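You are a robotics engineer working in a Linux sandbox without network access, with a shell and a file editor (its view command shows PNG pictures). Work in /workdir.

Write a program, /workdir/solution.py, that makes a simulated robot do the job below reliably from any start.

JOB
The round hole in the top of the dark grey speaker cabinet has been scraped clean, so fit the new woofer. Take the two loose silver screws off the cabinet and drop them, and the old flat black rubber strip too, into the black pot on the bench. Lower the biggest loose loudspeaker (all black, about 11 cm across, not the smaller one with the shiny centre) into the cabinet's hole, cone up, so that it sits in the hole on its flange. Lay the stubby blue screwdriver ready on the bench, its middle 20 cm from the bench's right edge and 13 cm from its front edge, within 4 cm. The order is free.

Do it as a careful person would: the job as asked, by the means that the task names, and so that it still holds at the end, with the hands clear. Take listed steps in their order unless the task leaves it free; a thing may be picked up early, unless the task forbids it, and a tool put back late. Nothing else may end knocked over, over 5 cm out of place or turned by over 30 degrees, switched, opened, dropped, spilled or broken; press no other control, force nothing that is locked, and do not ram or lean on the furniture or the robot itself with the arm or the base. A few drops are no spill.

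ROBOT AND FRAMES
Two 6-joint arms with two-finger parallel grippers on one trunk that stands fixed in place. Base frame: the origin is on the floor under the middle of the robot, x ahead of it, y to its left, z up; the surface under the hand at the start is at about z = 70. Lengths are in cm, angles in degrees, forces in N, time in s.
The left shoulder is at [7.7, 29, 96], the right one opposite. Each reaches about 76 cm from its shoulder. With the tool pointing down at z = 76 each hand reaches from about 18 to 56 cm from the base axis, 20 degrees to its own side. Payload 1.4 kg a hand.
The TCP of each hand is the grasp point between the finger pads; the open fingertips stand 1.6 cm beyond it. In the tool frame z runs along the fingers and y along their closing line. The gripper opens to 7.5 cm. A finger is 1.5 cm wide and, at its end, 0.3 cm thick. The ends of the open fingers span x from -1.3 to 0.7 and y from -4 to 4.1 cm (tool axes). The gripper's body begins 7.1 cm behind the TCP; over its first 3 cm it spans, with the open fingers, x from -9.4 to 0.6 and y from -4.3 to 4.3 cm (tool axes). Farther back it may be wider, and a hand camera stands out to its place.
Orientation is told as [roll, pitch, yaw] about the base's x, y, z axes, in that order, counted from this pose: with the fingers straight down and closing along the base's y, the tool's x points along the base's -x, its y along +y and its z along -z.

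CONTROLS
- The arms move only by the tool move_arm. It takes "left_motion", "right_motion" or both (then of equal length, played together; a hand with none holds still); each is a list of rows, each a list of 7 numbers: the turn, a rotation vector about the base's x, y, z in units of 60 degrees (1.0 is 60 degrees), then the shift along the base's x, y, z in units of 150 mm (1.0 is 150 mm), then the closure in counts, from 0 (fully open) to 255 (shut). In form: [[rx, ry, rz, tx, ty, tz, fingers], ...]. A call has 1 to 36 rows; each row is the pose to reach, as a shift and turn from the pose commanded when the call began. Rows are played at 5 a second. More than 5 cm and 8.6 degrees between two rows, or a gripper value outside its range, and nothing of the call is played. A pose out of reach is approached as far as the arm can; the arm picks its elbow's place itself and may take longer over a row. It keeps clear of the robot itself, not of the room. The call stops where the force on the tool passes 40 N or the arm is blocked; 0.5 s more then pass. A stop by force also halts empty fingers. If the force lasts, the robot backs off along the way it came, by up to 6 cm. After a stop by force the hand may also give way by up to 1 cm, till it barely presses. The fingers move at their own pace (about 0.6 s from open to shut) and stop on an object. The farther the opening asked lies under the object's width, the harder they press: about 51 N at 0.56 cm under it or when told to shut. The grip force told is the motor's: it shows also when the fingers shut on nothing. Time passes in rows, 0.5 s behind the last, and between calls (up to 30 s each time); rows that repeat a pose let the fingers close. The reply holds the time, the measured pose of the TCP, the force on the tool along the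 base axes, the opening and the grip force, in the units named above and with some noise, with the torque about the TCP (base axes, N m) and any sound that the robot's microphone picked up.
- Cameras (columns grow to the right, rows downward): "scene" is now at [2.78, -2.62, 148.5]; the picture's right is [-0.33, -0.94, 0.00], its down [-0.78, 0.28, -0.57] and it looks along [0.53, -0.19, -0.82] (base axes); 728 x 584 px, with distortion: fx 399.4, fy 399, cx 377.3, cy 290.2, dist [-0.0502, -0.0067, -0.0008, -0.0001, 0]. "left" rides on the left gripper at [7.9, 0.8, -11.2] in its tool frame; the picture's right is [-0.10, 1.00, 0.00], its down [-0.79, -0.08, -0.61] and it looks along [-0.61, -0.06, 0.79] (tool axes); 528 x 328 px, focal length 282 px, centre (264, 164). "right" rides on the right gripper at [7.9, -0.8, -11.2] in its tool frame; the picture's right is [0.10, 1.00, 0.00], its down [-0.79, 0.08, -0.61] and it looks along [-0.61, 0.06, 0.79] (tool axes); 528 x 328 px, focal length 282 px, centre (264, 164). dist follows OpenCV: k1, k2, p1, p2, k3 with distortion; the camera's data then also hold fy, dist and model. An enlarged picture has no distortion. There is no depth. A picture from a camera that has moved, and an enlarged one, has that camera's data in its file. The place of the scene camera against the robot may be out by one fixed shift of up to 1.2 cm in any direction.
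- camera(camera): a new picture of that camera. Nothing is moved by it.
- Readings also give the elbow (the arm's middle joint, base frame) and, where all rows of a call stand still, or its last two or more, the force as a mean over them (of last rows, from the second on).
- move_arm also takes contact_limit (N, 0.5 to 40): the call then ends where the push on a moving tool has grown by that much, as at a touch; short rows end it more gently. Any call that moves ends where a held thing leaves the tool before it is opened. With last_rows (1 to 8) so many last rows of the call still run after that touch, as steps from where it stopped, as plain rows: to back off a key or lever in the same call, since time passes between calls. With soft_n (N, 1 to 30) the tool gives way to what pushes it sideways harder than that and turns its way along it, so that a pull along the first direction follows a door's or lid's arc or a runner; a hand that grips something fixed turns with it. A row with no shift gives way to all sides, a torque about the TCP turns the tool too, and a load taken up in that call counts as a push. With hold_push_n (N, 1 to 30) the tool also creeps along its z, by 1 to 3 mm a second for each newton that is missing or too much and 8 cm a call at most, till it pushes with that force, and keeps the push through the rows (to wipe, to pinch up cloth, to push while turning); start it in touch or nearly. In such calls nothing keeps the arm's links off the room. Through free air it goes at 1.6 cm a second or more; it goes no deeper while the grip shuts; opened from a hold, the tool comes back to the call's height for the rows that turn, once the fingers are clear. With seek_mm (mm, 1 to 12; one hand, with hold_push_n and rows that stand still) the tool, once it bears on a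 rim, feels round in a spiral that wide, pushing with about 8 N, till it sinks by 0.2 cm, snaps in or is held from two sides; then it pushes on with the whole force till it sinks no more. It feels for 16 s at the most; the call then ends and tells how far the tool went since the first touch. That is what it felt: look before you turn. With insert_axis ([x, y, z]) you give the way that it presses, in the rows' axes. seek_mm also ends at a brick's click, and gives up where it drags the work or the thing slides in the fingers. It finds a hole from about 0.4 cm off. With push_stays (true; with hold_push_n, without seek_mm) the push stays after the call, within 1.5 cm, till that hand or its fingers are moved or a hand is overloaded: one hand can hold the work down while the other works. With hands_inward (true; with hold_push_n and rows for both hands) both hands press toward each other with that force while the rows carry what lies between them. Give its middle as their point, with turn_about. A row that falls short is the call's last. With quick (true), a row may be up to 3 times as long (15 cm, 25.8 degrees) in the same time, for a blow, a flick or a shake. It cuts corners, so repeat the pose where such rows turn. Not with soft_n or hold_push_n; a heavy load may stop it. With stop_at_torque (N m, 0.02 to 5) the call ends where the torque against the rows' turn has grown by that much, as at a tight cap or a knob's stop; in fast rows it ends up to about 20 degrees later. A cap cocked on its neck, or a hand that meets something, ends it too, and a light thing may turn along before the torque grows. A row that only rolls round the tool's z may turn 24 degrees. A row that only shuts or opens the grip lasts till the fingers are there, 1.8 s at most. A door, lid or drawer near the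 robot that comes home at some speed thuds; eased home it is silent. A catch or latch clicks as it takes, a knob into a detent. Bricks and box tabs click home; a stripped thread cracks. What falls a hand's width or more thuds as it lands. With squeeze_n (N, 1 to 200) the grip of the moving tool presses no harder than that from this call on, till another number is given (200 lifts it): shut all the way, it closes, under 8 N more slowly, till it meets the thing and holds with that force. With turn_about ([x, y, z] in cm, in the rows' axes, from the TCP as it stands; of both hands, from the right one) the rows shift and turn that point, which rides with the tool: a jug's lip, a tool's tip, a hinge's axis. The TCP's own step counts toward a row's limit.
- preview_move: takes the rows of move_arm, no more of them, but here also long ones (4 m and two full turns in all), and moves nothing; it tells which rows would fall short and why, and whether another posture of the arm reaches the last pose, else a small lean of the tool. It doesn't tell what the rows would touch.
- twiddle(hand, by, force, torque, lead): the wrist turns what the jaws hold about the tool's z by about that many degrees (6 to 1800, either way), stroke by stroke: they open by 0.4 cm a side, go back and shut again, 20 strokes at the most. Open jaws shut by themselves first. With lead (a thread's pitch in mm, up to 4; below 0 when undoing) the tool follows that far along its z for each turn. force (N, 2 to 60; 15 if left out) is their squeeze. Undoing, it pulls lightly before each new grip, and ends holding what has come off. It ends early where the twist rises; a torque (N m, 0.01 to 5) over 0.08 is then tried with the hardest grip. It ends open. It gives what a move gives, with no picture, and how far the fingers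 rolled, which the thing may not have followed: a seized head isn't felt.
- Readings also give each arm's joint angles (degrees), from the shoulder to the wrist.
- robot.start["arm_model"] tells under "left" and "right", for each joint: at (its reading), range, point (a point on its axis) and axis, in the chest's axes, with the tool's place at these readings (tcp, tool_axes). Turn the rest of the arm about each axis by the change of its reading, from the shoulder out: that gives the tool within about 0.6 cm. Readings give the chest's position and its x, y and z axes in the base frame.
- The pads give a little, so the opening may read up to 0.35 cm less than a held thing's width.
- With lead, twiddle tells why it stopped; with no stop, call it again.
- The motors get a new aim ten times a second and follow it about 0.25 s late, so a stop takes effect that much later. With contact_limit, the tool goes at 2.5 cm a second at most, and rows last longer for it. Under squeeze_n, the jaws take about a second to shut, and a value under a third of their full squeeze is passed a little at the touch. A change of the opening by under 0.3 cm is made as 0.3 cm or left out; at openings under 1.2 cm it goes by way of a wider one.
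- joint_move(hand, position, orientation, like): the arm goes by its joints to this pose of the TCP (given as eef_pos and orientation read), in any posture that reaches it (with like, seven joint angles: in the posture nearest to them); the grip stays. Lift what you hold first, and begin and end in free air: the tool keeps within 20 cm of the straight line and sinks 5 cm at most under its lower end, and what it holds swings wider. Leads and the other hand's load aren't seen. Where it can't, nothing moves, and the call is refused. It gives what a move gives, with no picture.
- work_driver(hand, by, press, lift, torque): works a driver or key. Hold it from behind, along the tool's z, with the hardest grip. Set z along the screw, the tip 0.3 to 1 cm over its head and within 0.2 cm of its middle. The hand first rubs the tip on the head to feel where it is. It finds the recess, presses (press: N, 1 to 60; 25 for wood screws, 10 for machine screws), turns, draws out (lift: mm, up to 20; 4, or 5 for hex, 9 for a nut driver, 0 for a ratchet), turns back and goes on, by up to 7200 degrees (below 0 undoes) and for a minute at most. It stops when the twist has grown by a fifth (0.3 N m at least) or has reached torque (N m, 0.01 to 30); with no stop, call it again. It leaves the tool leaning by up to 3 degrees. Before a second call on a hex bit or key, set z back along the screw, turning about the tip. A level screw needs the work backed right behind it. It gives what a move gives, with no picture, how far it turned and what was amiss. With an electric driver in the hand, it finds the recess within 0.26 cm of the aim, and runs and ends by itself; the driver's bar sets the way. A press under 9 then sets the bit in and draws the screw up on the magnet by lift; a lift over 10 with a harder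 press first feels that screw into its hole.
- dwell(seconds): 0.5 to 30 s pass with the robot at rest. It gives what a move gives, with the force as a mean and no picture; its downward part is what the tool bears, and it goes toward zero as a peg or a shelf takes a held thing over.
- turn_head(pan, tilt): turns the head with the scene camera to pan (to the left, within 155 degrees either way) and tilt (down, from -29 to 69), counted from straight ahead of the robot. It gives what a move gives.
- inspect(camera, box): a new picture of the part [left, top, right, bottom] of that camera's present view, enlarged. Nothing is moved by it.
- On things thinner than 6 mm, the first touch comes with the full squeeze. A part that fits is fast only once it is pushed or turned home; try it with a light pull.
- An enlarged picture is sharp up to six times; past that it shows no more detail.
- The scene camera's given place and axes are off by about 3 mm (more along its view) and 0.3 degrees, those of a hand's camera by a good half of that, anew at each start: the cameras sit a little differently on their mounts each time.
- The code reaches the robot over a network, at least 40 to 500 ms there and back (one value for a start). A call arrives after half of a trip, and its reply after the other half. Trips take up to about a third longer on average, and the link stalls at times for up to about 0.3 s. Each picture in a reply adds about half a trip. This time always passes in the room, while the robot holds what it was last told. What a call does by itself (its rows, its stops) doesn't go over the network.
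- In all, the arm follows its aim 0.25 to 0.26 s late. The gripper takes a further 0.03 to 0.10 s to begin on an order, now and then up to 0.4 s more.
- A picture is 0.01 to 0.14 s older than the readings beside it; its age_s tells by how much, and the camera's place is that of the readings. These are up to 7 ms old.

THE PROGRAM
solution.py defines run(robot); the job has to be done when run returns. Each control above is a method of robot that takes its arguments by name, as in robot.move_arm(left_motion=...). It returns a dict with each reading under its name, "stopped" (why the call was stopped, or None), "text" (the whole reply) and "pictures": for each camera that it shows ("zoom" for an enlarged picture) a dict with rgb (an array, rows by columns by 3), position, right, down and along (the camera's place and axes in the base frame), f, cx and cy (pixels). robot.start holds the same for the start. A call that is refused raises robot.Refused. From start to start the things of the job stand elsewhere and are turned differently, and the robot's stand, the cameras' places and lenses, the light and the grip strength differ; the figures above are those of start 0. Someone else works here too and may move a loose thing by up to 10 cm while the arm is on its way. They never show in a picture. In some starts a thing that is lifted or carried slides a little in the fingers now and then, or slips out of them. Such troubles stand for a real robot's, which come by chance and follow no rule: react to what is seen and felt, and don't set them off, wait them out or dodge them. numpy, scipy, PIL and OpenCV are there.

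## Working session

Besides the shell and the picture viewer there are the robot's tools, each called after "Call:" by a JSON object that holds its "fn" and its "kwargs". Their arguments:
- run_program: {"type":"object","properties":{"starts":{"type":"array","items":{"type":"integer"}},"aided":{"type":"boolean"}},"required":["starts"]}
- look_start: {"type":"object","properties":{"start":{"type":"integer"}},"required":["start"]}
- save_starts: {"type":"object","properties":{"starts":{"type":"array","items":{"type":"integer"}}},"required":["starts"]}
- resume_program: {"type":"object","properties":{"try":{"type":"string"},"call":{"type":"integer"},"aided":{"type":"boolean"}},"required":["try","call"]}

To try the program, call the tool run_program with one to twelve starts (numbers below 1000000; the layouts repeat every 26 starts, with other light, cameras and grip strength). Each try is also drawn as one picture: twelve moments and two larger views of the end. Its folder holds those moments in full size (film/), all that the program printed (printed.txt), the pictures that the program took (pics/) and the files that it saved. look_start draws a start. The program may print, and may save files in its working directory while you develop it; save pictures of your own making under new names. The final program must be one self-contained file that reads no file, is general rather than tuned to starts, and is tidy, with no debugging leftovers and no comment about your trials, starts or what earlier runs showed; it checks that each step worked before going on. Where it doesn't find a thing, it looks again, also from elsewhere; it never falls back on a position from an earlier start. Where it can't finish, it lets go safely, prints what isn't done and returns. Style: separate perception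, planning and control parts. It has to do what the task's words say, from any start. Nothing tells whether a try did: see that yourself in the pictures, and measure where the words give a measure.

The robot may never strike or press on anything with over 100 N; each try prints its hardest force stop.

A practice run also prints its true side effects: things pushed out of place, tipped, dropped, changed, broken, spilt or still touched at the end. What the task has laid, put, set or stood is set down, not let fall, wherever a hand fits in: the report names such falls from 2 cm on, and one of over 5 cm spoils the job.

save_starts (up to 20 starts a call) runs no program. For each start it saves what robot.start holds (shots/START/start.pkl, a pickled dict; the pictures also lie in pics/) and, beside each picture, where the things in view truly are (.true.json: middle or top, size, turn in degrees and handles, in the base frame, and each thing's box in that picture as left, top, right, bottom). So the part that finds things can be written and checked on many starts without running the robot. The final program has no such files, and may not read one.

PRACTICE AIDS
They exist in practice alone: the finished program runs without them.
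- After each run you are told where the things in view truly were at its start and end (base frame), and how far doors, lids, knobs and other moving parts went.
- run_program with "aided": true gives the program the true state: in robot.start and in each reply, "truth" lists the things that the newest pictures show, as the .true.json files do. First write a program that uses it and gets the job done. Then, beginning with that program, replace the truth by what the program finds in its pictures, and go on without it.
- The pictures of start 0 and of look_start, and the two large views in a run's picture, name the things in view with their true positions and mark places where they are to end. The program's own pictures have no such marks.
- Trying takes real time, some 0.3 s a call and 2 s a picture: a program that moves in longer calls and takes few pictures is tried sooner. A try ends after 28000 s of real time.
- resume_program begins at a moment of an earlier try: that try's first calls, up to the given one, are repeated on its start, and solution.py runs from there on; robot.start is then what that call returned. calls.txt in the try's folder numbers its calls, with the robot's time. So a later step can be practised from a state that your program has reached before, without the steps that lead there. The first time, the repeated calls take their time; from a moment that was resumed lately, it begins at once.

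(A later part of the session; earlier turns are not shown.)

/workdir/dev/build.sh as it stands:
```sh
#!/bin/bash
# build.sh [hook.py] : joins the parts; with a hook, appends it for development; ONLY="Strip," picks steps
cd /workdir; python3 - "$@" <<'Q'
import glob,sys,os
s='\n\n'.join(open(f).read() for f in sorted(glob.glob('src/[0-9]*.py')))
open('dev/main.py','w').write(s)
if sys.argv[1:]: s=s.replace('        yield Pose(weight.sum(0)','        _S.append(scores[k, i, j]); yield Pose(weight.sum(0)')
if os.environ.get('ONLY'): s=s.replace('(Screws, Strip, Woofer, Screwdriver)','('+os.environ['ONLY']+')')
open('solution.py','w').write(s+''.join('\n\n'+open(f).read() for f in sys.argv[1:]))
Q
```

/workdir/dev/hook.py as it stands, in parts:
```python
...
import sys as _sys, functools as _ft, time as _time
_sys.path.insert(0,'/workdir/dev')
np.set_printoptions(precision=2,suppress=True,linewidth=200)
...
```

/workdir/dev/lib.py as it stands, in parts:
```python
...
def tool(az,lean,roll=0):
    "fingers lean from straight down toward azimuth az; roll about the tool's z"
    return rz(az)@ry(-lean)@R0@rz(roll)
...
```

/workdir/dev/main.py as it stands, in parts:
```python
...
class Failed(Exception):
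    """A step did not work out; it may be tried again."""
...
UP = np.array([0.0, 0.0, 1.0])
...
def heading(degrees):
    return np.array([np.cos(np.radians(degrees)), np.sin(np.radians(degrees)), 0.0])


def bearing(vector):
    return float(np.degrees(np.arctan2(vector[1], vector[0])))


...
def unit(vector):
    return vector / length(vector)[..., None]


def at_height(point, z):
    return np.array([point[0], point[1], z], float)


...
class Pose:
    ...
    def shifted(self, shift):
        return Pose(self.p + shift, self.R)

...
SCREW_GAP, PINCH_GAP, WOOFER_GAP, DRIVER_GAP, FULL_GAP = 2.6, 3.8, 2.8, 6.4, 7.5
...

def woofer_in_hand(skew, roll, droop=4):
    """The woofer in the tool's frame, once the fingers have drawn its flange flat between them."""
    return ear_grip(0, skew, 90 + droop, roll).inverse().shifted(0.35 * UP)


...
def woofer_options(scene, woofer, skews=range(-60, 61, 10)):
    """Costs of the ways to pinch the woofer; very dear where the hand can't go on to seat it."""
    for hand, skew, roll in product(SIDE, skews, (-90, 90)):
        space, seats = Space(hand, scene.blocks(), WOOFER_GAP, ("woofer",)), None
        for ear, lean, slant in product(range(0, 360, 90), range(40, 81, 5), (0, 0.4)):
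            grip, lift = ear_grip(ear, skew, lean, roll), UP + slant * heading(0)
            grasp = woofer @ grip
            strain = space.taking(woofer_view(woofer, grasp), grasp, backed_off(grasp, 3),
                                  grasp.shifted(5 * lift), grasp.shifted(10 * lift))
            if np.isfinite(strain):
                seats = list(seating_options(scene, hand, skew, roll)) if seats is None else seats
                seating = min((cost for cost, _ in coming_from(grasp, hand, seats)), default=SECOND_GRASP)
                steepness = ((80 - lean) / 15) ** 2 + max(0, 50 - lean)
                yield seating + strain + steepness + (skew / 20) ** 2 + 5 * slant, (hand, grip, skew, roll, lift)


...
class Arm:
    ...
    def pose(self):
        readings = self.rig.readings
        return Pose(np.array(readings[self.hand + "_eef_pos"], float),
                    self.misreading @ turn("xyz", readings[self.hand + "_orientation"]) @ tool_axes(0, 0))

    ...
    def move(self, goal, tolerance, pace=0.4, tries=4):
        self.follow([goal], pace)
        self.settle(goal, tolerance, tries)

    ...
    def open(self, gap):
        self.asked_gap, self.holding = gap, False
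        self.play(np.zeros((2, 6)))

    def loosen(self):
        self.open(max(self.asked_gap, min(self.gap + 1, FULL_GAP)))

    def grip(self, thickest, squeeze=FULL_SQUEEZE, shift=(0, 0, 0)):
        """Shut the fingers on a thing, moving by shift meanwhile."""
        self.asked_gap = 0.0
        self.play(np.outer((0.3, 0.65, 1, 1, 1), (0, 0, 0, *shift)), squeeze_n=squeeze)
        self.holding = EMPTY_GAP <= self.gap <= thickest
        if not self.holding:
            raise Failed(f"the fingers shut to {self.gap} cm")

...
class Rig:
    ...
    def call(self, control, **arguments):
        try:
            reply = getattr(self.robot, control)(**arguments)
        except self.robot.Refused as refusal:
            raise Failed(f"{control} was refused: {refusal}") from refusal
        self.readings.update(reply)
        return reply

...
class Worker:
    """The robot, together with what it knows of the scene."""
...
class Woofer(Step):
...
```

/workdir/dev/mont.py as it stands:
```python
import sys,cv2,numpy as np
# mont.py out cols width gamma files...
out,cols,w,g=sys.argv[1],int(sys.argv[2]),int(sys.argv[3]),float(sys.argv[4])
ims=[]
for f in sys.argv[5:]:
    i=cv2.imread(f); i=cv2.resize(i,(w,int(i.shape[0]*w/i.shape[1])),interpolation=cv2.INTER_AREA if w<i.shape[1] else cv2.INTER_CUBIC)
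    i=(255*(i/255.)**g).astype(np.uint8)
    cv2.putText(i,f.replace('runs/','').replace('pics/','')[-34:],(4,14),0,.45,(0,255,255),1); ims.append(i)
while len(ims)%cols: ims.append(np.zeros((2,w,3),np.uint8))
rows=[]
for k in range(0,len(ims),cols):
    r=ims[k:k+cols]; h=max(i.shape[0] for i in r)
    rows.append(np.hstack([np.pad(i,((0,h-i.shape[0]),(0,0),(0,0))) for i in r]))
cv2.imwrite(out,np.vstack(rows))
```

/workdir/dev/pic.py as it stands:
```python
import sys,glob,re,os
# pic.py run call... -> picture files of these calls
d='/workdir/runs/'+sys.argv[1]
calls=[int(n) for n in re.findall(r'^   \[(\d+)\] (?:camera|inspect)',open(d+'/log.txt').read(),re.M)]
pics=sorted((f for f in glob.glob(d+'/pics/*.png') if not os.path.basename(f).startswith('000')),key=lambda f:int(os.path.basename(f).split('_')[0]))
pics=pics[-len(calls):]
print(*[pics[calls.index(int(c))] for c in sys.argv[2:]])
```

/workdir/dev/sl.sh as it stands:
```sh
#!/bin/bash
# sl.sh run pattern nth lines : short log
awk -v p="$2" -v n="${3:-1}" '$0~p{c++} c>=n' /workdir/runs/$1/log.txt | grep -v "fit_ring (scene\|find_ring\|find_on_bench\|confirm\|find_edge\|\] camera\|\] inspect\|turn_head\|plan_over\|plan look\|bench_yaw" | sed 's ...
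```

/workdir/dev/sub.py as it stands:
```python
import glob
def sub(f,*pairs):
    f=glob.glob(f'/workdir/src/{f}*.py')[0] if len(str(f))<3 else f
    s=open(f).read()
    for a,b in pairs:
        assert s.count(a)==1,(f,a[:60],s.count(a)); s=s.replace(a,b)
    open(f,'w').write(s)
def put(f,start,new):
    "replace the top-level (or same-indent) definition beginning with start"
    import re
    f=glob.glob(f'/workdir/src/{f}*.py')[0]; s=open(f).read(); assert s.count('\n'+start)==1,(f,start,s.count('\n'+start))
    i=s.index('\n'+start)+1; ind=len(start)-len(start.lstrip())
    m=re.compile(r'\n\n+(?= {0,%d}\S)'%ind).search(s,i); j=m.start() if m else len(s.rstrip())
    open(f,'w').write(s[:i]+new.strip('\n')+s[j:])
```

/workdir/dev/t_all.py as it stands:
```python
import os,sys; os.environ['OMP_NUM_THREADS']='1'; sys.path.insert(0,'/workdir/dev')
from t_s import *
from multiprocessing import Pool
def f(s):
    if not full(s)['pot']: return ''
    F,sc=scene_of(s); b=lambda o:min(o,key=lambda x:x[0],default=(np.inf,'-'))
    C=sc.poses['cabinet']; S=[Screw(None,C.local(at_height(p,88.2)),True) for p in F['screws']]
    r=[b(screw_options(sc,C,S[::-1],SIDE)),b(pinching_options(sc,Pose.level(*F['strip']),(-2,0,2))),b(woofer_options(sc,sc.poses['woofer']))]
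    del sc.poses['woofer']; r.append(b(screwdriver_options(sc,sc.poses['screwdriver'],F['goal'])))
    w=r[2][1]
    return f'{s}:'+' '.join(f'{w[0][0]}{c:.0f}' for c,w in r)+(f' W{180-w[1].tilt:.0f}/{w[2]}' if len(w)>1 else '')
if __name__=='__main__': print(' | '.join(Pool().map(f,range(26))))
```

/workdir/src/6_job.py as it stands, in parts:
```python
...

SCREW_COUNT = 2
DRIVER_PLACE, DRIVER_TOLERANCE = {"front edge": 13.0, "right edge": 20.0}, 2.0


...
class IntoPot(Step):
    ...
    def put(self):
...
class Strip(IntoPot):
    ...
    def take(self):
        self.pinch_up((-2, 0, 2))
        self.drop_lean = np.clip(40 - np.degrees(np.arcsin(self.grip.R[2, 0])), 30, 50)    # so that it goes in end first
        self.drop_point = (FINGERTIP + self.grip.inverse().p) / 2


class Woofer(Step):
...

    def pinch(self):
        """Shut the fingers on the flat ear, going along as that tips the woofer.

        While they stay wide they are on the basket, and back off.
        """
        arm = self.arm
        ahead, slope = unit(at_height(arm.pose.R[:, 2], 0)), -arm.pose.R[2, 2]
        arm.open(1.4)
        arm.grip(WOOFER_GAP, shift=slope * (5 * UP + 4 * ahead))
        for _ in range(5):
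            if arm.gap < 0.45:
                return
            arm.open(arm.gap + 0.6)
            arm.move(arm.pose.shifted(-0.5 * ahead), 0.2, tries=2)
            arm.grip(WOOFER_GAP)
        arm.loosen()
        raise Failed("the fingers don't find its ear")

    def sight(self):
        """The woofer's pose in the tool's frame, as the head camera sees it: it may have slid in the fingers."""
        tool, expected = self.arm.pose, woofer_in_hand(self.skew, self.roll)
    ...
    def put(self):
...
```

```bash
cd /workdir && sed -n 254,274p runs/046_start173/log.txt | sed 's/  */ /g' | cut -c1-130; echo;  bash dev/sl.sh 046_start184 "Woofer.take" 1 75 130 | grep -v "##\|2r\|fit_woofer (scene"; grep -h "squeeze_n" runs/04[0267]*/log.txt | grep -o "gap 0.[0-4][0-9]*" | sort | uniq -c | tr '\n' ' '
```

```text
## Worker.Woofer.take
 plan reach it (10.50 (left <[-0.59 6.07 0.12] y-150 t110.0> 30 -90 [0. 0. 1.]))
 [105] l 2r [0. 0. 0.] -> [ 15.19 51.72 104.56] az68/23 F [0.7, 0.7, 0.4] gap 7.49 
 [106] l 24r [ 14.34 -31.77 -17.67] -> [29.33 20.13 87.19] az-98/40 F [0.8, 1.3, 0.7] gap 7.49 
 [107] inspect left
 fit_woofer (left <[32.98 9.33 74.8 ] y-38 t0.0> 3.00) -> <[31.63 8.03 75.02] y-37 t4.0>
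 [108] l 2r [0. 0. 0.] -> [29.23 20.14 87.03] az-95/39 F [1.4, 1.0, 0.5] gap 2.79 
 [109] l 14r [ 6.7 -4.03 -10.8 ] -> [35.9 16.04 76.38] az-98/70 F [-3.5, -2.4, 3.0] gap 2.79 
 [110] l 9r [-0.27 -3.04 -0.6 ] -> [35.46 13.12 75.06] az-98/70 F [3.3, 2.0, -2.6] gap 2.79 
 [111] l 2r [0. 0. 0.] -> [35.73 13.04 75.4 ] az-98/70 F [1.1, 1.0, -1.4] gap 1.29 
 [112] l 5r [-0.19 -1.36 1.72] -> [35.41 11.48 77.75] az-97/73 F [2.5, 1.8, -0.9] gap 0.23 squeeze_n
 [113] l 21r [ 0.14 -0.01 13.07] -> [35.59 12.12 87.89] az-98/66 F [0.3, 0.8, -7.5] gap 0.17 
## Worker.Woofer.put
 plan seat it from this grasp (3.55 <[67.83 3.64 88.09] y-145 t92.0>)
 plan show it to the camera (1.99 <[ 67.83 3.64 103.09] y-145 t92.0>)
 [114] l 36r [32.37 -8.85 14.06] -> [68.03 2.97 99.38] az-54/84 F [-9.0, 2.0, -4.4] gap 0.19 
 [115] inspect scene
 TRUE black rubber strip [48.1, 10.0, 73.5] -13.0 55
 TRUE new four-inch woofer [68.7, -3.3, 96.4] -125.0 8
 TRUE low black pot [46.1, 10.4, 74.3] 90.0 0
 fit_woofer (scene <[69.44 -3.31 98.83] y95 t11.5>) -> <[69.3 -2.44 98.53] y100 t7.5>

 plan reach it (38.58 (left <[0.08 6.4 0.] y150 t100.0> -30 -90 [0.4 0. 1.]))
 fit_woofer (left <[28.04 -22.65 74.8] y24 t0.0> 3.00) -> None
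 fit_woofer (left <[28.51 -20.74 72.53] y24 t0.0> 3.00) -> <[28.3 -21.44 72.73] y24 t4.1>
 [131] l 36r [1.47 -3.12 -10.89] -> [26.02 -13.26 73.64] az-97/79 F [-1.1, 1.1, 3.9] gap 2.81 
 [132] l 3r [0.23 -0.16 0.68] -> [26.05 -13.29 73.75] az-97/80 F [1.1, -0.2, -0.7] gap 2.81 
 [133] l 3r [0.15 -0.08 0.26] -> [26.2 -13.39 73.93] az-97/80 F [0.2, 0.2, -1.3] gap 2.81 
 [134] l 9r [-0.42 -2.77 -1.17] -> [26.01 -16.29 73.57] az-96/80 F [-1.5, 2.9, 3.5] gap 2.81 
 [136] l 5r [-0.07 -0.66 0.83] -> [25.91 -16.57 73.86] az-96/81 F [0.1, 3.1, -1.1] gap 0.12 squeeze_n
 [137] l 23r [5.54 0.1 13.83] -> [29.41 -16.7 82.97] az-96/79 F [0.2, -0.1, 0.1] gap 0.0 stopped in row 16 (left hand): the held t
 !! Woofer.take it slipped out of the fingers
 [139] l 9r [0.57 4.15 4.32] -> [30.08 -12.75 86.95] az-96/80 F [0.7, -2.8, -5.1] gap 0.99 
 [140] l 25r [22.87 41.23 7.68] -> [52.85 28.38 94.38] az-25/54 F [0.3, -1.3, -2.5] gap 0.99 
 [141] l 25r [-37.88 23.89 9.78] -> [15.33 52.55 104.49] az68/22 F [1.5, -0.5, -0.3] gap 0.99 
 TRUE new four-inch woofer [28.7, -15.8, 72.4] 148.0 0
 hole_filling (scene <[42.61 -47.48 87.35] y-9 t0.0>) -> 0.02
 plan reach it (34.51 (left <[-0.05 6.39 0.06] y160 t105.0> -20 -90 [0. 0. 1.]))
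 [147] l 36r [10.13 -56.64 -19.14] -> [25.46 -3.98 85.99] az-97/44 F [-0.9, 1.1, 1.1] gap 7.48 
 fit_woofer (left <[29.06 -15.72 74.8] y13 t0.0> 3.00) -> <[28.94 -14.19 72.88] y13 t4.4>
 [150] l 20r [2.5 -2.12 -11.49] -> [27.83 -6.17 74.53] az-98/75 F [0.9, 1.0, 3.0] gap 2.78 
 [151] l 3r [0.23 0.11 0.03] -> [27.9 -6.1 74.49] az-98/75 F [-0.5, 1.0, 1.0] gap 2.78 
 [152] l 9r [-0.2 -3.13 -0.55] -> [27.74 -9.07 74.01] az-97/75 F [-2.4, 1.1, 3.7] gap 2.78 
 [154] l 5r [-0.12 -1. 1.26] -> [27.6 -9.78 74.85] az-97/76 F [0.6, 2.0, -1.6] gap 0.12 squeeze_n
 [155] l 21r [-0.06 0.05 13.67] -> [27.87 -10.15 82.69] az-96/75 F [0.1, 0.1, 0.3] gap 0.0 stopped in row 12 (left hand): the held
 !! Woofer.take it slipped out of the fingers
 [157] l 9r [0.36 3.98 4.71] -> [28.26 -6.42 87.1] az-96/75 F [2.1, -3.1, -3.1] gap 0.99 
 TRUE new four-inch woofer [24.3, -10.9, 72.4] 158.0 0
 hole_filling (scene <[42.6 -47.47 87.36] y-9 t0.0>) -> 0.01
 plan reach it (12.56 (right <[-0.3 -6.19 0.33] y180 t130.0> 0 90 [0. 0. 1.]))
 [165] r 25r [6.88 34.45 -15.23] -> [22.18 -17.62 89.54] az115/20 F [0.2, -0.7, 1.6] gap 7.48 
 fit_woofer (right <[24.68 -10.89 74.8] y22 t0.0> 3.00) -> <[23.93 -9.86 75.42] y20 t3.2>
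 [168] r 17r [4.45 -0.92 -12.5] -> [26.64 -18.49 77.11] az114/50 F [1.6, 0.2, -1.5] gap 2.78 
 [169] r 3r [0.35 0.06 0.31] -> [26.65 -18.5 77.06] az113/50 F [0.5, 0.1, -0.8] gap 2.78 
 [170] r 3r [0.21 0.06 0.23] -> [26.85 -18.42 77.26] az113/50 F [-0.4, -0.7, 0.0] gap 2.78 
 [171] r 9r [-1.32 2.23 -2.24] -> [26.09 -16.32 75.49] az112/50 F [-0.1, -0.9, 2.2] gap 2.78 
 [173] r 5r [-0.96 2.37 3.19] -> [24.47 -13.08 79.69] az112/55 F [1.6, -0.1, 1.2] gap 0.29 squeeze_n
 [174] r 21r [0.17 0.04 13.59] -> [25.2 -14.34 90.33] az113/47 F [1.0, -0.7, -6.2] gap 0.2 
 plan seat it from this grasp (5.39 <[36.05 -47.17 89.69] y90 t100.0>)
 plan show it to the camera (1.85 <[36.05 -47.17 104.69] y90 t100.0>)
 [175] r 36r [10.79 -32.72 14.23] -> [35.74 -46.46 103.44] az-1/78 F [3.7, -7.3, -4.3] gap 0.17 
 TRUE new four-inch woofer [41.7, -47.2, 99.1] 42.0 14
 [177] r 13r [1.03 0.04 -4.96] -> [36.47 -46.58 99.23] az0/80 F [-1.2, -0.4, -1.4] gap 0.17 
 [178] r 3r [0.27 -0.25 -0.22] -> [36.57 -46.61 98.83] az0/80 F [-1.4, 0.1, -2.9] gap 0.17 
 [179] r 10r [0.09 -0.04 -3.74] -> [36.71 -46.63 95.38] az1/80 F [-2.5, -0.9, -1.7] gap 0.17 
 [180] r 9r [-0.49 -0.26 -3.08] -> [36.41 -46.77 92.25] az-0/80 F [0.2, 0.0, -2.3] gap 0.17 
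 [181] r 7r [-0.49 0.03 -2.3] -> [35.93 -46.68 90.05] az-0/80 F [-0.1, 0.5, -0.6] gap 0.17 
     15 gap 0.0       1 gap 0.01       1 gap 0.02       1 gap 0.06       1 gap 0.08       1 gap 0.09       1 gap 0.11       5 gap 0.12       3 gap 0.16       3 gap 0.17       3 gap 0.18       4 gap 0.19       5 gap 0.2       2 gap 0.21       2 gap 0.22       2 gap 0.23       2 gap 0.26       2 gap 0.28       1 gap 0.29       1 gap 0.42       1 gap 0.49 
```

```bash
cd /workdir && cat > dev/wslip.py <<'E'
import glob,re
for d in sorted(glob.glob('/workdir/runs/0[34]*')):
    try: L=open(d+'/log.txt').read()
    except: continue
    for seg in L.split('## Worker.Woofer.take')[1:]:
        seg=seg.split('## Worker.Woofer.done')[0]
        g=re.findall(r'gap (\S+) .*squeeze_n',seg); p=re.search(r'plan reach it \(\S+ \((\w).* t(\d+).0> (\S+)',seg)
        z=re.search(r'fit_woofer \((?:left|right).*-> <\[.* (\S+) *\]',seg)
        if g and ('left the' in seg or 'slipped' in seg or float(g[-1])<0.15): print(d[-12:],p and (p[1],180-int(p[2]),p[3]),z and z[1],g,'SLIP' if 'left the' in seg or 'slipped' in seg else '', 'put' if 'Woofer.put' in seg else 'take', L.count('slipped'))
print(sum(open(f).read().count('## Worker.Woofer.take') for f in glob.glob('/workdir/runs/0[34]*/log.txt')))
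E
python3 dev/wslip.py; grep -n "slip\|slid" runs/046_start184/printed.txt; ls runs/046_start184; python3 dev/mont.py /tmp/m.png 2 640 0.8 $(python3 dev/pic.py 046_start184 129 148)
```

```text
032_start106 ('l', 80, '-30') 72.77 ['0.11']  put 0
032_start117 ('l', 65, '-10') 74.2 ['0.23'] SLIP put 0
032_start119 ('l', 60, '-20') 75.17 ['0.21'] SLIP put 1
033_start111 ('l', 50, '20') 75.59 ['0.0', '0.0']  take 0
036_start131 ('l', 70, '-20') 73.91 ['0.09'] SLIP take 1
036_start132 ('l', 80, '-30') 72.87 ['0.12']  put 0
040_start132 ('l', 80, '-30') 72.95 ['0.12']  put 0
042_start154 ('l', 50, '0') 74.98 ['0.12']  put 0
046_start172 ('r', 55, '20') 75.03 ['0.0']  take 0
046_start184 ('l', 80, '-30') 72.73 ['0.12'] SLIP take 3
046_start184 ('l', 75, '-20') 72.88 ['0.12'] SLIP take 3
046_start210 ('l', 75, '-30') 72.88 ['0.12']  put 0
047_start190 ('l', 45, '50') 75.41 ['0.0'] SLIP take 0
81
1:strip: it slipped out of the fingers
2:woofer: it slipped out of the fingers
3:woofer: it slipped out of the fingers
calls.txt
film
film.png
log.txt
pics
printed.txt
solution.py
```

View /tmp/m.png

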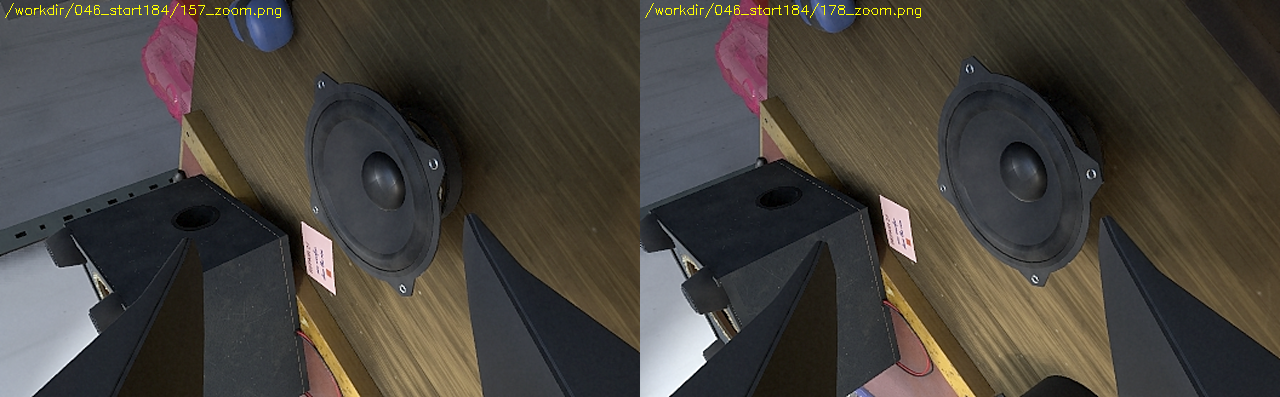

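```bash
cd /workdir && cat > dev/x5.py <<'E'
def run(robot):
    w=Worker(robot); arm=w.rig.arms['left']; arm.asked_gap=0
    ahead=unit(at_height(arm.pose.R[:,2],0))
    for k in range(4):
        w.rig.call('inspect',camera='left',box=[170,60,380,190]); print(arm.gap,arm.pose.p)
        arm.open(arm.gap+0.6); arm.move(arm.pose.shifted(0.4*ahead),0.2,tries=2); arm.grip(2.8)
E
bash dev/build.sh dev/hook.py dev/x5.py
```

```text
(no output)
```

Call:
{"fn": "resume_program", "kwargs": {"try": "046_start184", "call": 136, "aided": true}}

```text
start 184: the program ran to its end; ended at 318 s after 18 calls; force stops 0; side effects: new woofer is still touched; picture: runs/048_start184/film.png
truly, at the start (base frame, cm): black rubber strip middle [31.9, -1.7, 70.1], turned 88.0 degrees; black pot top [52.3, -16.0, 70.4], turned 13.0 degrees; new four-inch woofer middle [27.7, -22.8, 72.4], turned 159.0 degrees; round woofer hole top [42.5, -47.7, 82.3], turned -99.0 degrees; stubby screwdriver middle [19.1, -38.5, 71.6], turned -93.0 degrees; repair bench top top [68.1, -11.8, 70.0], turned -135.0 degrees; subwoofer cabinet middle [44.8, -48.1, 80.8], turned -99.0 degrees; pink repair ticket middle [39.0, -37.3, 70.1], its own corners [[42.4, -35.6, 70.0], [36.4, -34.6, 70.0], [35.7, -39.1, 70.0], [41.6, -40.0, 70.0]], 100% lying open; low black pot middle [52.3, -16.0, 74.3], turned 13.0 degrees; red speaker wire middle [54.0, -39.2, 72.3]; black speaker wire middle [54.3, -38.9, 72.4]; black flat screwdriver middle [39.4, -64.3, 72.9], turned -128.0 degrees; terminal tag middle [62.3, -24.5, 75.1], turned -85.0 degrees
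truly, at the end (base frame, cm): black rubber strip middle [52.7, -16.2, 70.5], turned 10.0 degrees; black pot top [52.3, -16.0, 70.4], turned 13.0 degrees; new four-inch woofer middle [27.8, -22.9, 72.7], turned 160.0 degrees; round woofer hole top [42.5, -47.7, 82.3], turned -99.0 degrees; stubby screwdriver middle [19.1, -38.5, 71.6], turned -93.0 degrees; repair bench top top [68.1, -11.8, 70.0], turned -135.0 degrees; pink repair ticket middle [39.0, -37.3, 70.1], its own corners [[42.4, -35.6, 70.0], [36.4, -34.6, 70.0], [35.7, -39.1, 70.0], [41.6, -40.0, 70.0]], 100% lying open; right bench drawer middle [42.8, -10.2, 59.7], slid to 0.0 (shut 0.0, open 28.0); low black pot middle [52.3, -16.0, 74.3], turned 13.0 degrees; subwoofer cabinet middle [44.8, -48.1, 80.8], turned -99.0 degrees; black speaker wire middle [54.3, -38.9, 72.4]; red speaker wire middle [54.0, -39.2, 72.3]; terminal tag middle [62.3, -24.5, 75.1], turned -85.0 degrees; black flat screwdriver middle [39.4, -64.3, 72.9], turned -128.0 degrees; three-inch woofer middle [66.7, -25.1, 76.7], turned -123.0 degrees; amplifier board middle [67.4, -18.3, 76.6], turned -135.0 degrees
truly, parts that move: radio volume knob turns from 0 (shut) to 270 (open) degrees: 0 at the start, 0 to 0 on the way, 0 at the end; right bench drawer slides from 0 (shut) to 280 (open) mm: 0 at the start, 0 to 0 on the way, 0 at the end; radio tuning knob turns from 0 (shut) to 270 (open) degrees: 0 at the start, 0 to 0 on the way, 0 at the end
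0.12 [ 25.91 -16.56  73.84]
0.12 [ 25.7  -17.44  74.17]
0.2 [ 25.69 -18.06  74.29]
0.2 [ 25.64 -18.55  74.26]
```

```bash
cd /workdir && python3 dev/mont.py /tmp/m.png 2 600 0.6 runs/048_start184/pics/*zoom.png; ls runs/048_start184/pics/*zoom.png | wc -l; tail -18 runs/048_start184/log.txt | sed 's/  */ /g' | cut -c1-110
```

```text
4
 [4] l 3r [ 0.1 0.2 -0.17] -> [ 25.61 -17.21 73.5 ] az-96/80 F [-0.6, 0.5, -1.2] gap 0.64 
 [5] l 5r [0. 0. 0.] -> [ 25.7 -17.44 74.17] az-96/81 F [-1.1, 0.6, -0.6] gap 0.12 squeeze_n
 [6] inspect left
 TRUE new four-inch woofer [27.6, -22.9, 72.7] 157.0 6
 [7] l 2r [0. 0. 0.] -> [ 25.63 -17.37 73.72] az-96/80 F [-0.6, 0.3, 1.4] gap 0.64 
 [8] l 3r [-0.27 -0.57 -0.11] -> [ 25.41 -17.57 73.51] az-96/80 F [-1.0, 2.5, -0.1] gap 0.64 
 [9] l 3r [ 0.19 -0.1 0.22] -> [ 25.59 -17.78 73.63] az-96/80 F [-0.4, 1.5, 1.2] gap 0.64 
 [10] l 5r [0. 0. 0.] -> [ 25.69 -18.06 74.29] az-96/81 F [-0.3, 0.2, 0.2] gap 0.2 squeeze_n
 [11] inspect left
 TRUE new four-inch woofer [27.7, -22.9, 72.7] 159.0 6
 [12] l 2r [0. 0. 0.] -> [ 25.59 -17.95 73.75] az-97/80 F [-0.1, -0.4, 0.2] gap 0.78 
 [13] l 3r [-0.11 -0.53 -0.12] -> [ 25.55 -18.29 73.71] az-96/80 F [0.4, 2.0, 3.9] gap 0.78 
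 [14] l 5r [0. 0. 0.] -> [ 25.64 -18.55 74.26] az-96/81 F [-0.7, 1.1, 2.7] gap 0.2 squeeze_n
 [15] inspect left
 TRUE new four-inch woofer [27.7, -22.8, 72.8] 159.0 7
 [16] l 2r [0. 0. 0.] -> [ 25.61 -18.46 73.78] az-96/80 F [0.1, 0.1, 0.6] gap 0.81 
 [17] l 3r [ 0.03 -0.43 -0.01] -> [ 25.58 -18.7 73.7 ] az-96/80 F [-0.7, 3.1, 3.4] gap 0.78 
 [18] l 5r [0. 0. 0.] -> [ 25.53 -19. 74.18] az-96/81 F [-0.4, 2.1, 1.3] gap 0.2 squeeze_n
```

View /tmp/m.png

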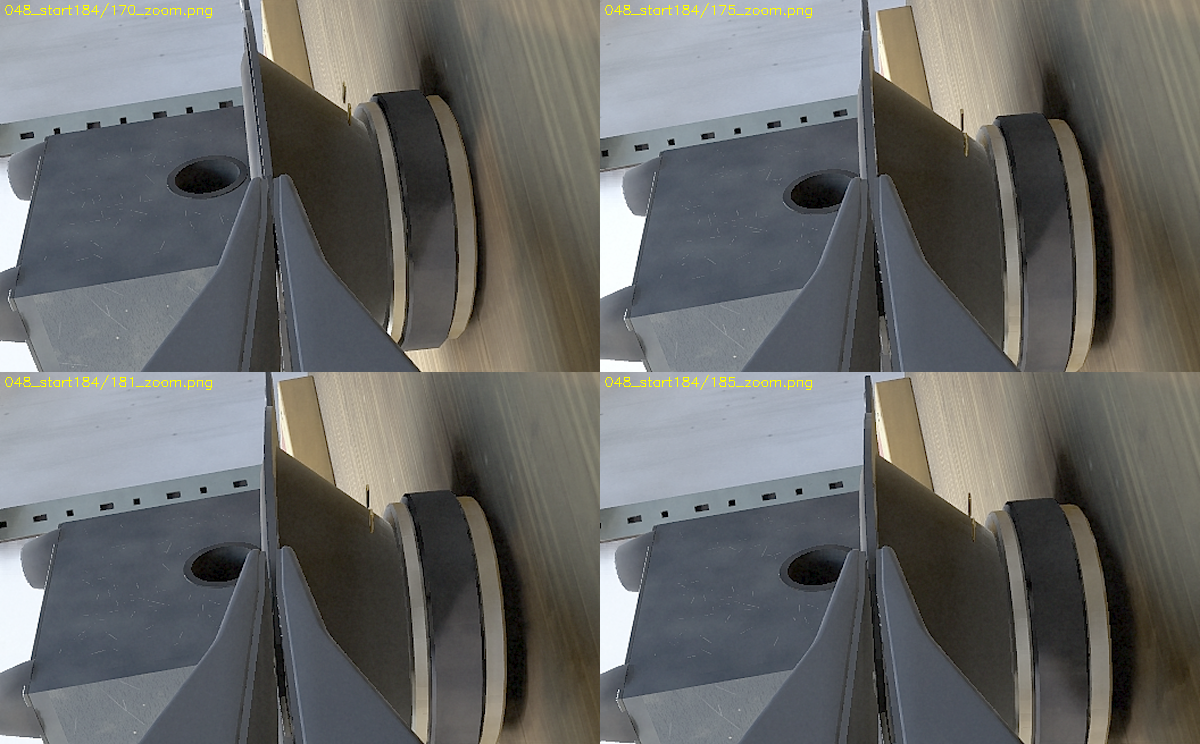

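```bash
cd /workdir && cat > /tmp/e.py <<'E'
import sys; sys.path.insert(0,'/workdir/dev')
from sub import *
put('6','    def pinch(self)','''
    def pinch(self):
        """Shut the fingers on the flange at an ear, going along as that tips the woofer.

        Their gap tells where they are: too far in, on the basket, or too far out, on the thin ear alone.
        """
        arm = self.arm
        ahead, slope = unit(at_height(arm.pose.R[:, 2], 0)), -arm.pose.R[2, 2]
        arm.open(1.4)
        arm.grip(WOOFER_GAP, shift=slope * (5 * UP + 4 * ahead))
        for tried in range(7):
            if arm.gap < BASKET_GRIP and (arm.gap > EAR_GRIP or tried > 3):
                return
            step = 0.4 if arm.gap < BASKET_GRIP else -0.5
            arm.open(arm.gap + 0.6)
            arm.move(arm.pose.shifted(step * ahead), 0.2, tries=2)
            arm.grip(WOOFER_GAP)
        arm.loosen()
        raise Failed("the fingers don't find its flange")
''')
sub('6',('''SCREW_COUNT = 2
''','''SCREW_COUNT = 2
EAR_GRIP, BASKET_GRIP = 0.145, 0.45      # on the woofer's flange, the fingers' gap reads between these
'''),('''        self.drop_lean = np.clip(40 - np.degrees(np.arcsin(self.grip.R[2, 0])), 30, 50)    # so that it goes in end first
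''','''        self.drop_lean = np.clip(40 - np.degrees(np.arcsin(self.grip.R[2, 0])), 30, 50)     # to go in end first
'''))
E
python3 /tmp/e.py; bash dev/build.sh dev/hook.py; sed -n '/def pinch(self)/,/def sight/p' src/6_job.py | tail -8; cat > dev/wgap.py <<'E'
import glob,re,sys
for d in sorted(sum((glob.glob('/workdir/runs/'+a) for a in sys.argv[1:]),[])):
    try: L=open(d+'/log.txt').read()
    except: continue
    for seg in L.split('## Worker.Woofer.take')[1:]:
        print(d[-3:],','.join(re.findall(r'gap (\S+) .*squeeze_n',seg.split('## Worker.Woofer.done')[0])),end=' | ')
E
python3 dev/wgap.py "036*" "04*"
```

```text
            step = 0.4 if arm.gap < BASKET_GRIP else -0.5
            arm.open(arm.gap + 0.6)
            arm.move(arm.pose.shifted(step * ahead), 0.2, tries=2)
            arm.grip(WOOFER_GAP)
        arm.loosen()
        raise Failed("the fingers don't find its flange")

    def sight(self):
130 0.2 | 131 0.09 | 131 0.18 | 132 0.12 | 132 0.2 | 133 0.19 | 134  | 134 0.31 | 135 0.19 | 136 0.19 | 137 0.18 | 138 0.2 | 132 0.12 | 132 0.2 | 139 1.18,0.42 | 140 0.2 | 141 0.26 | 142 0.21 | 143 0.19 | 144 0.17 | 145 0.28 | 146 0.17 | 147 0.21 | 148 0.19 | 149 0.22 | 150 0.17 | 151 0.23 | 152 0.18 | 153 0.26 | 154 0.12 | 155 0.28 | 170 0.16 | 171 0.2 | 172 0.0 | 172  | 172  | 172  | 172  | 172  | 172  | 172  | 172  | 172  | 172  | 172  | 172  | 172  | 172  | 173 0.23 | 174 0.22 | 175 0.19 | 176 0.18 | 177 0.19 | 184 0.12 | 184 0.12 | 184 0.29 | 210 0.12 | 210 0.2 | 185 0.2 | 190 0.0 | 190 0.64,0.16 | 198 0.16 | 200 0.18 | 
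```

```bash
cd /workdir && cat > /tmp/e.py <<'E'
import sys; sys.path.insert(0,'/workdir/dev')
from sub import *
sub('3',('''def woofer_in_hand(''','''def tipping(tool):
    """How an ear moves as leaning fingers draw it flat, and so tip the woofer."""
    return -tool.R[2, 2] * (5 * UP + 4 * heading(bearing(tool.R[:, 2])))


def woofer_in_hand('''),
('''                                  grasp.shifted(5 * lift), grasp.shifted(10 * lift))''',
'''                                  *(grasp.shifted(tipping(grasp) + height * lift) for height in (0, 4, 8)))'''))
sub('6',('''        ahead, slope = unit(at_height(arm.pose.R[:, 2], 0)), -arm.pose.R[2, 2]
''','''        ahead = heading(bearing(arm.pose.R[:, 2]))
'''),('shift=slope * (5 * UP + 4 * ahead))','shift=tipping(arm.pose))'))
E
python3 /tmp/e.py; bash dev/build.sh dev/hook.py; time python3 dev/t_all.py
```

```text
0:l7 l7 l11 r4 W55/30 | 1:l6 l7 l7 r4 W65/0 | 2:r7 r6 r21 r9 W50/60 | 3:l7 l7 l5 r4 W70/10 | 4:l8 l6 l10 r4 W55/10 | 5:l8 l6 l6 r4 W70/-10 | 6:l7 l11 l8 r4 W75/-30 | 7:l6 l14 l11 r4 W55/20 | 8:l8 l6 l5 r4 W70/0 | 9:l7 l8 l11 r4 W70/-40 | 10:l9 l6 l8 r4 W65/20 | 11:l8 l9 l8 r4 W70/30 | 12:l9 l7 r7 r4 W70/20 | 13:l9 l6 l8 r4 W65/-10 | 14:l7 l6 l8 r4 W70/30 | 15:l8 l7 l8 r4 W60/-20 | 16:l7 l8 r12 r5 W55/20 | 17:l8 l8 l11 r4 W75/40 | 18:l8 l7 l5 r4 W70/0 | 19:l8 l9 l10 r4 W50/0 | 20:l7 l8 l7 r4 W60/0 | 21:l7 l6 l6 r4 W70/-10 |  | 23:l7 l6 l12 r4 W60/40 | 24:l8 l6 l9 r4 W55/0 | 25:l7 l6 l9 r4 W55/0
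real	6m23.948s
user	11m53.365s
sys	0m0.239s
```

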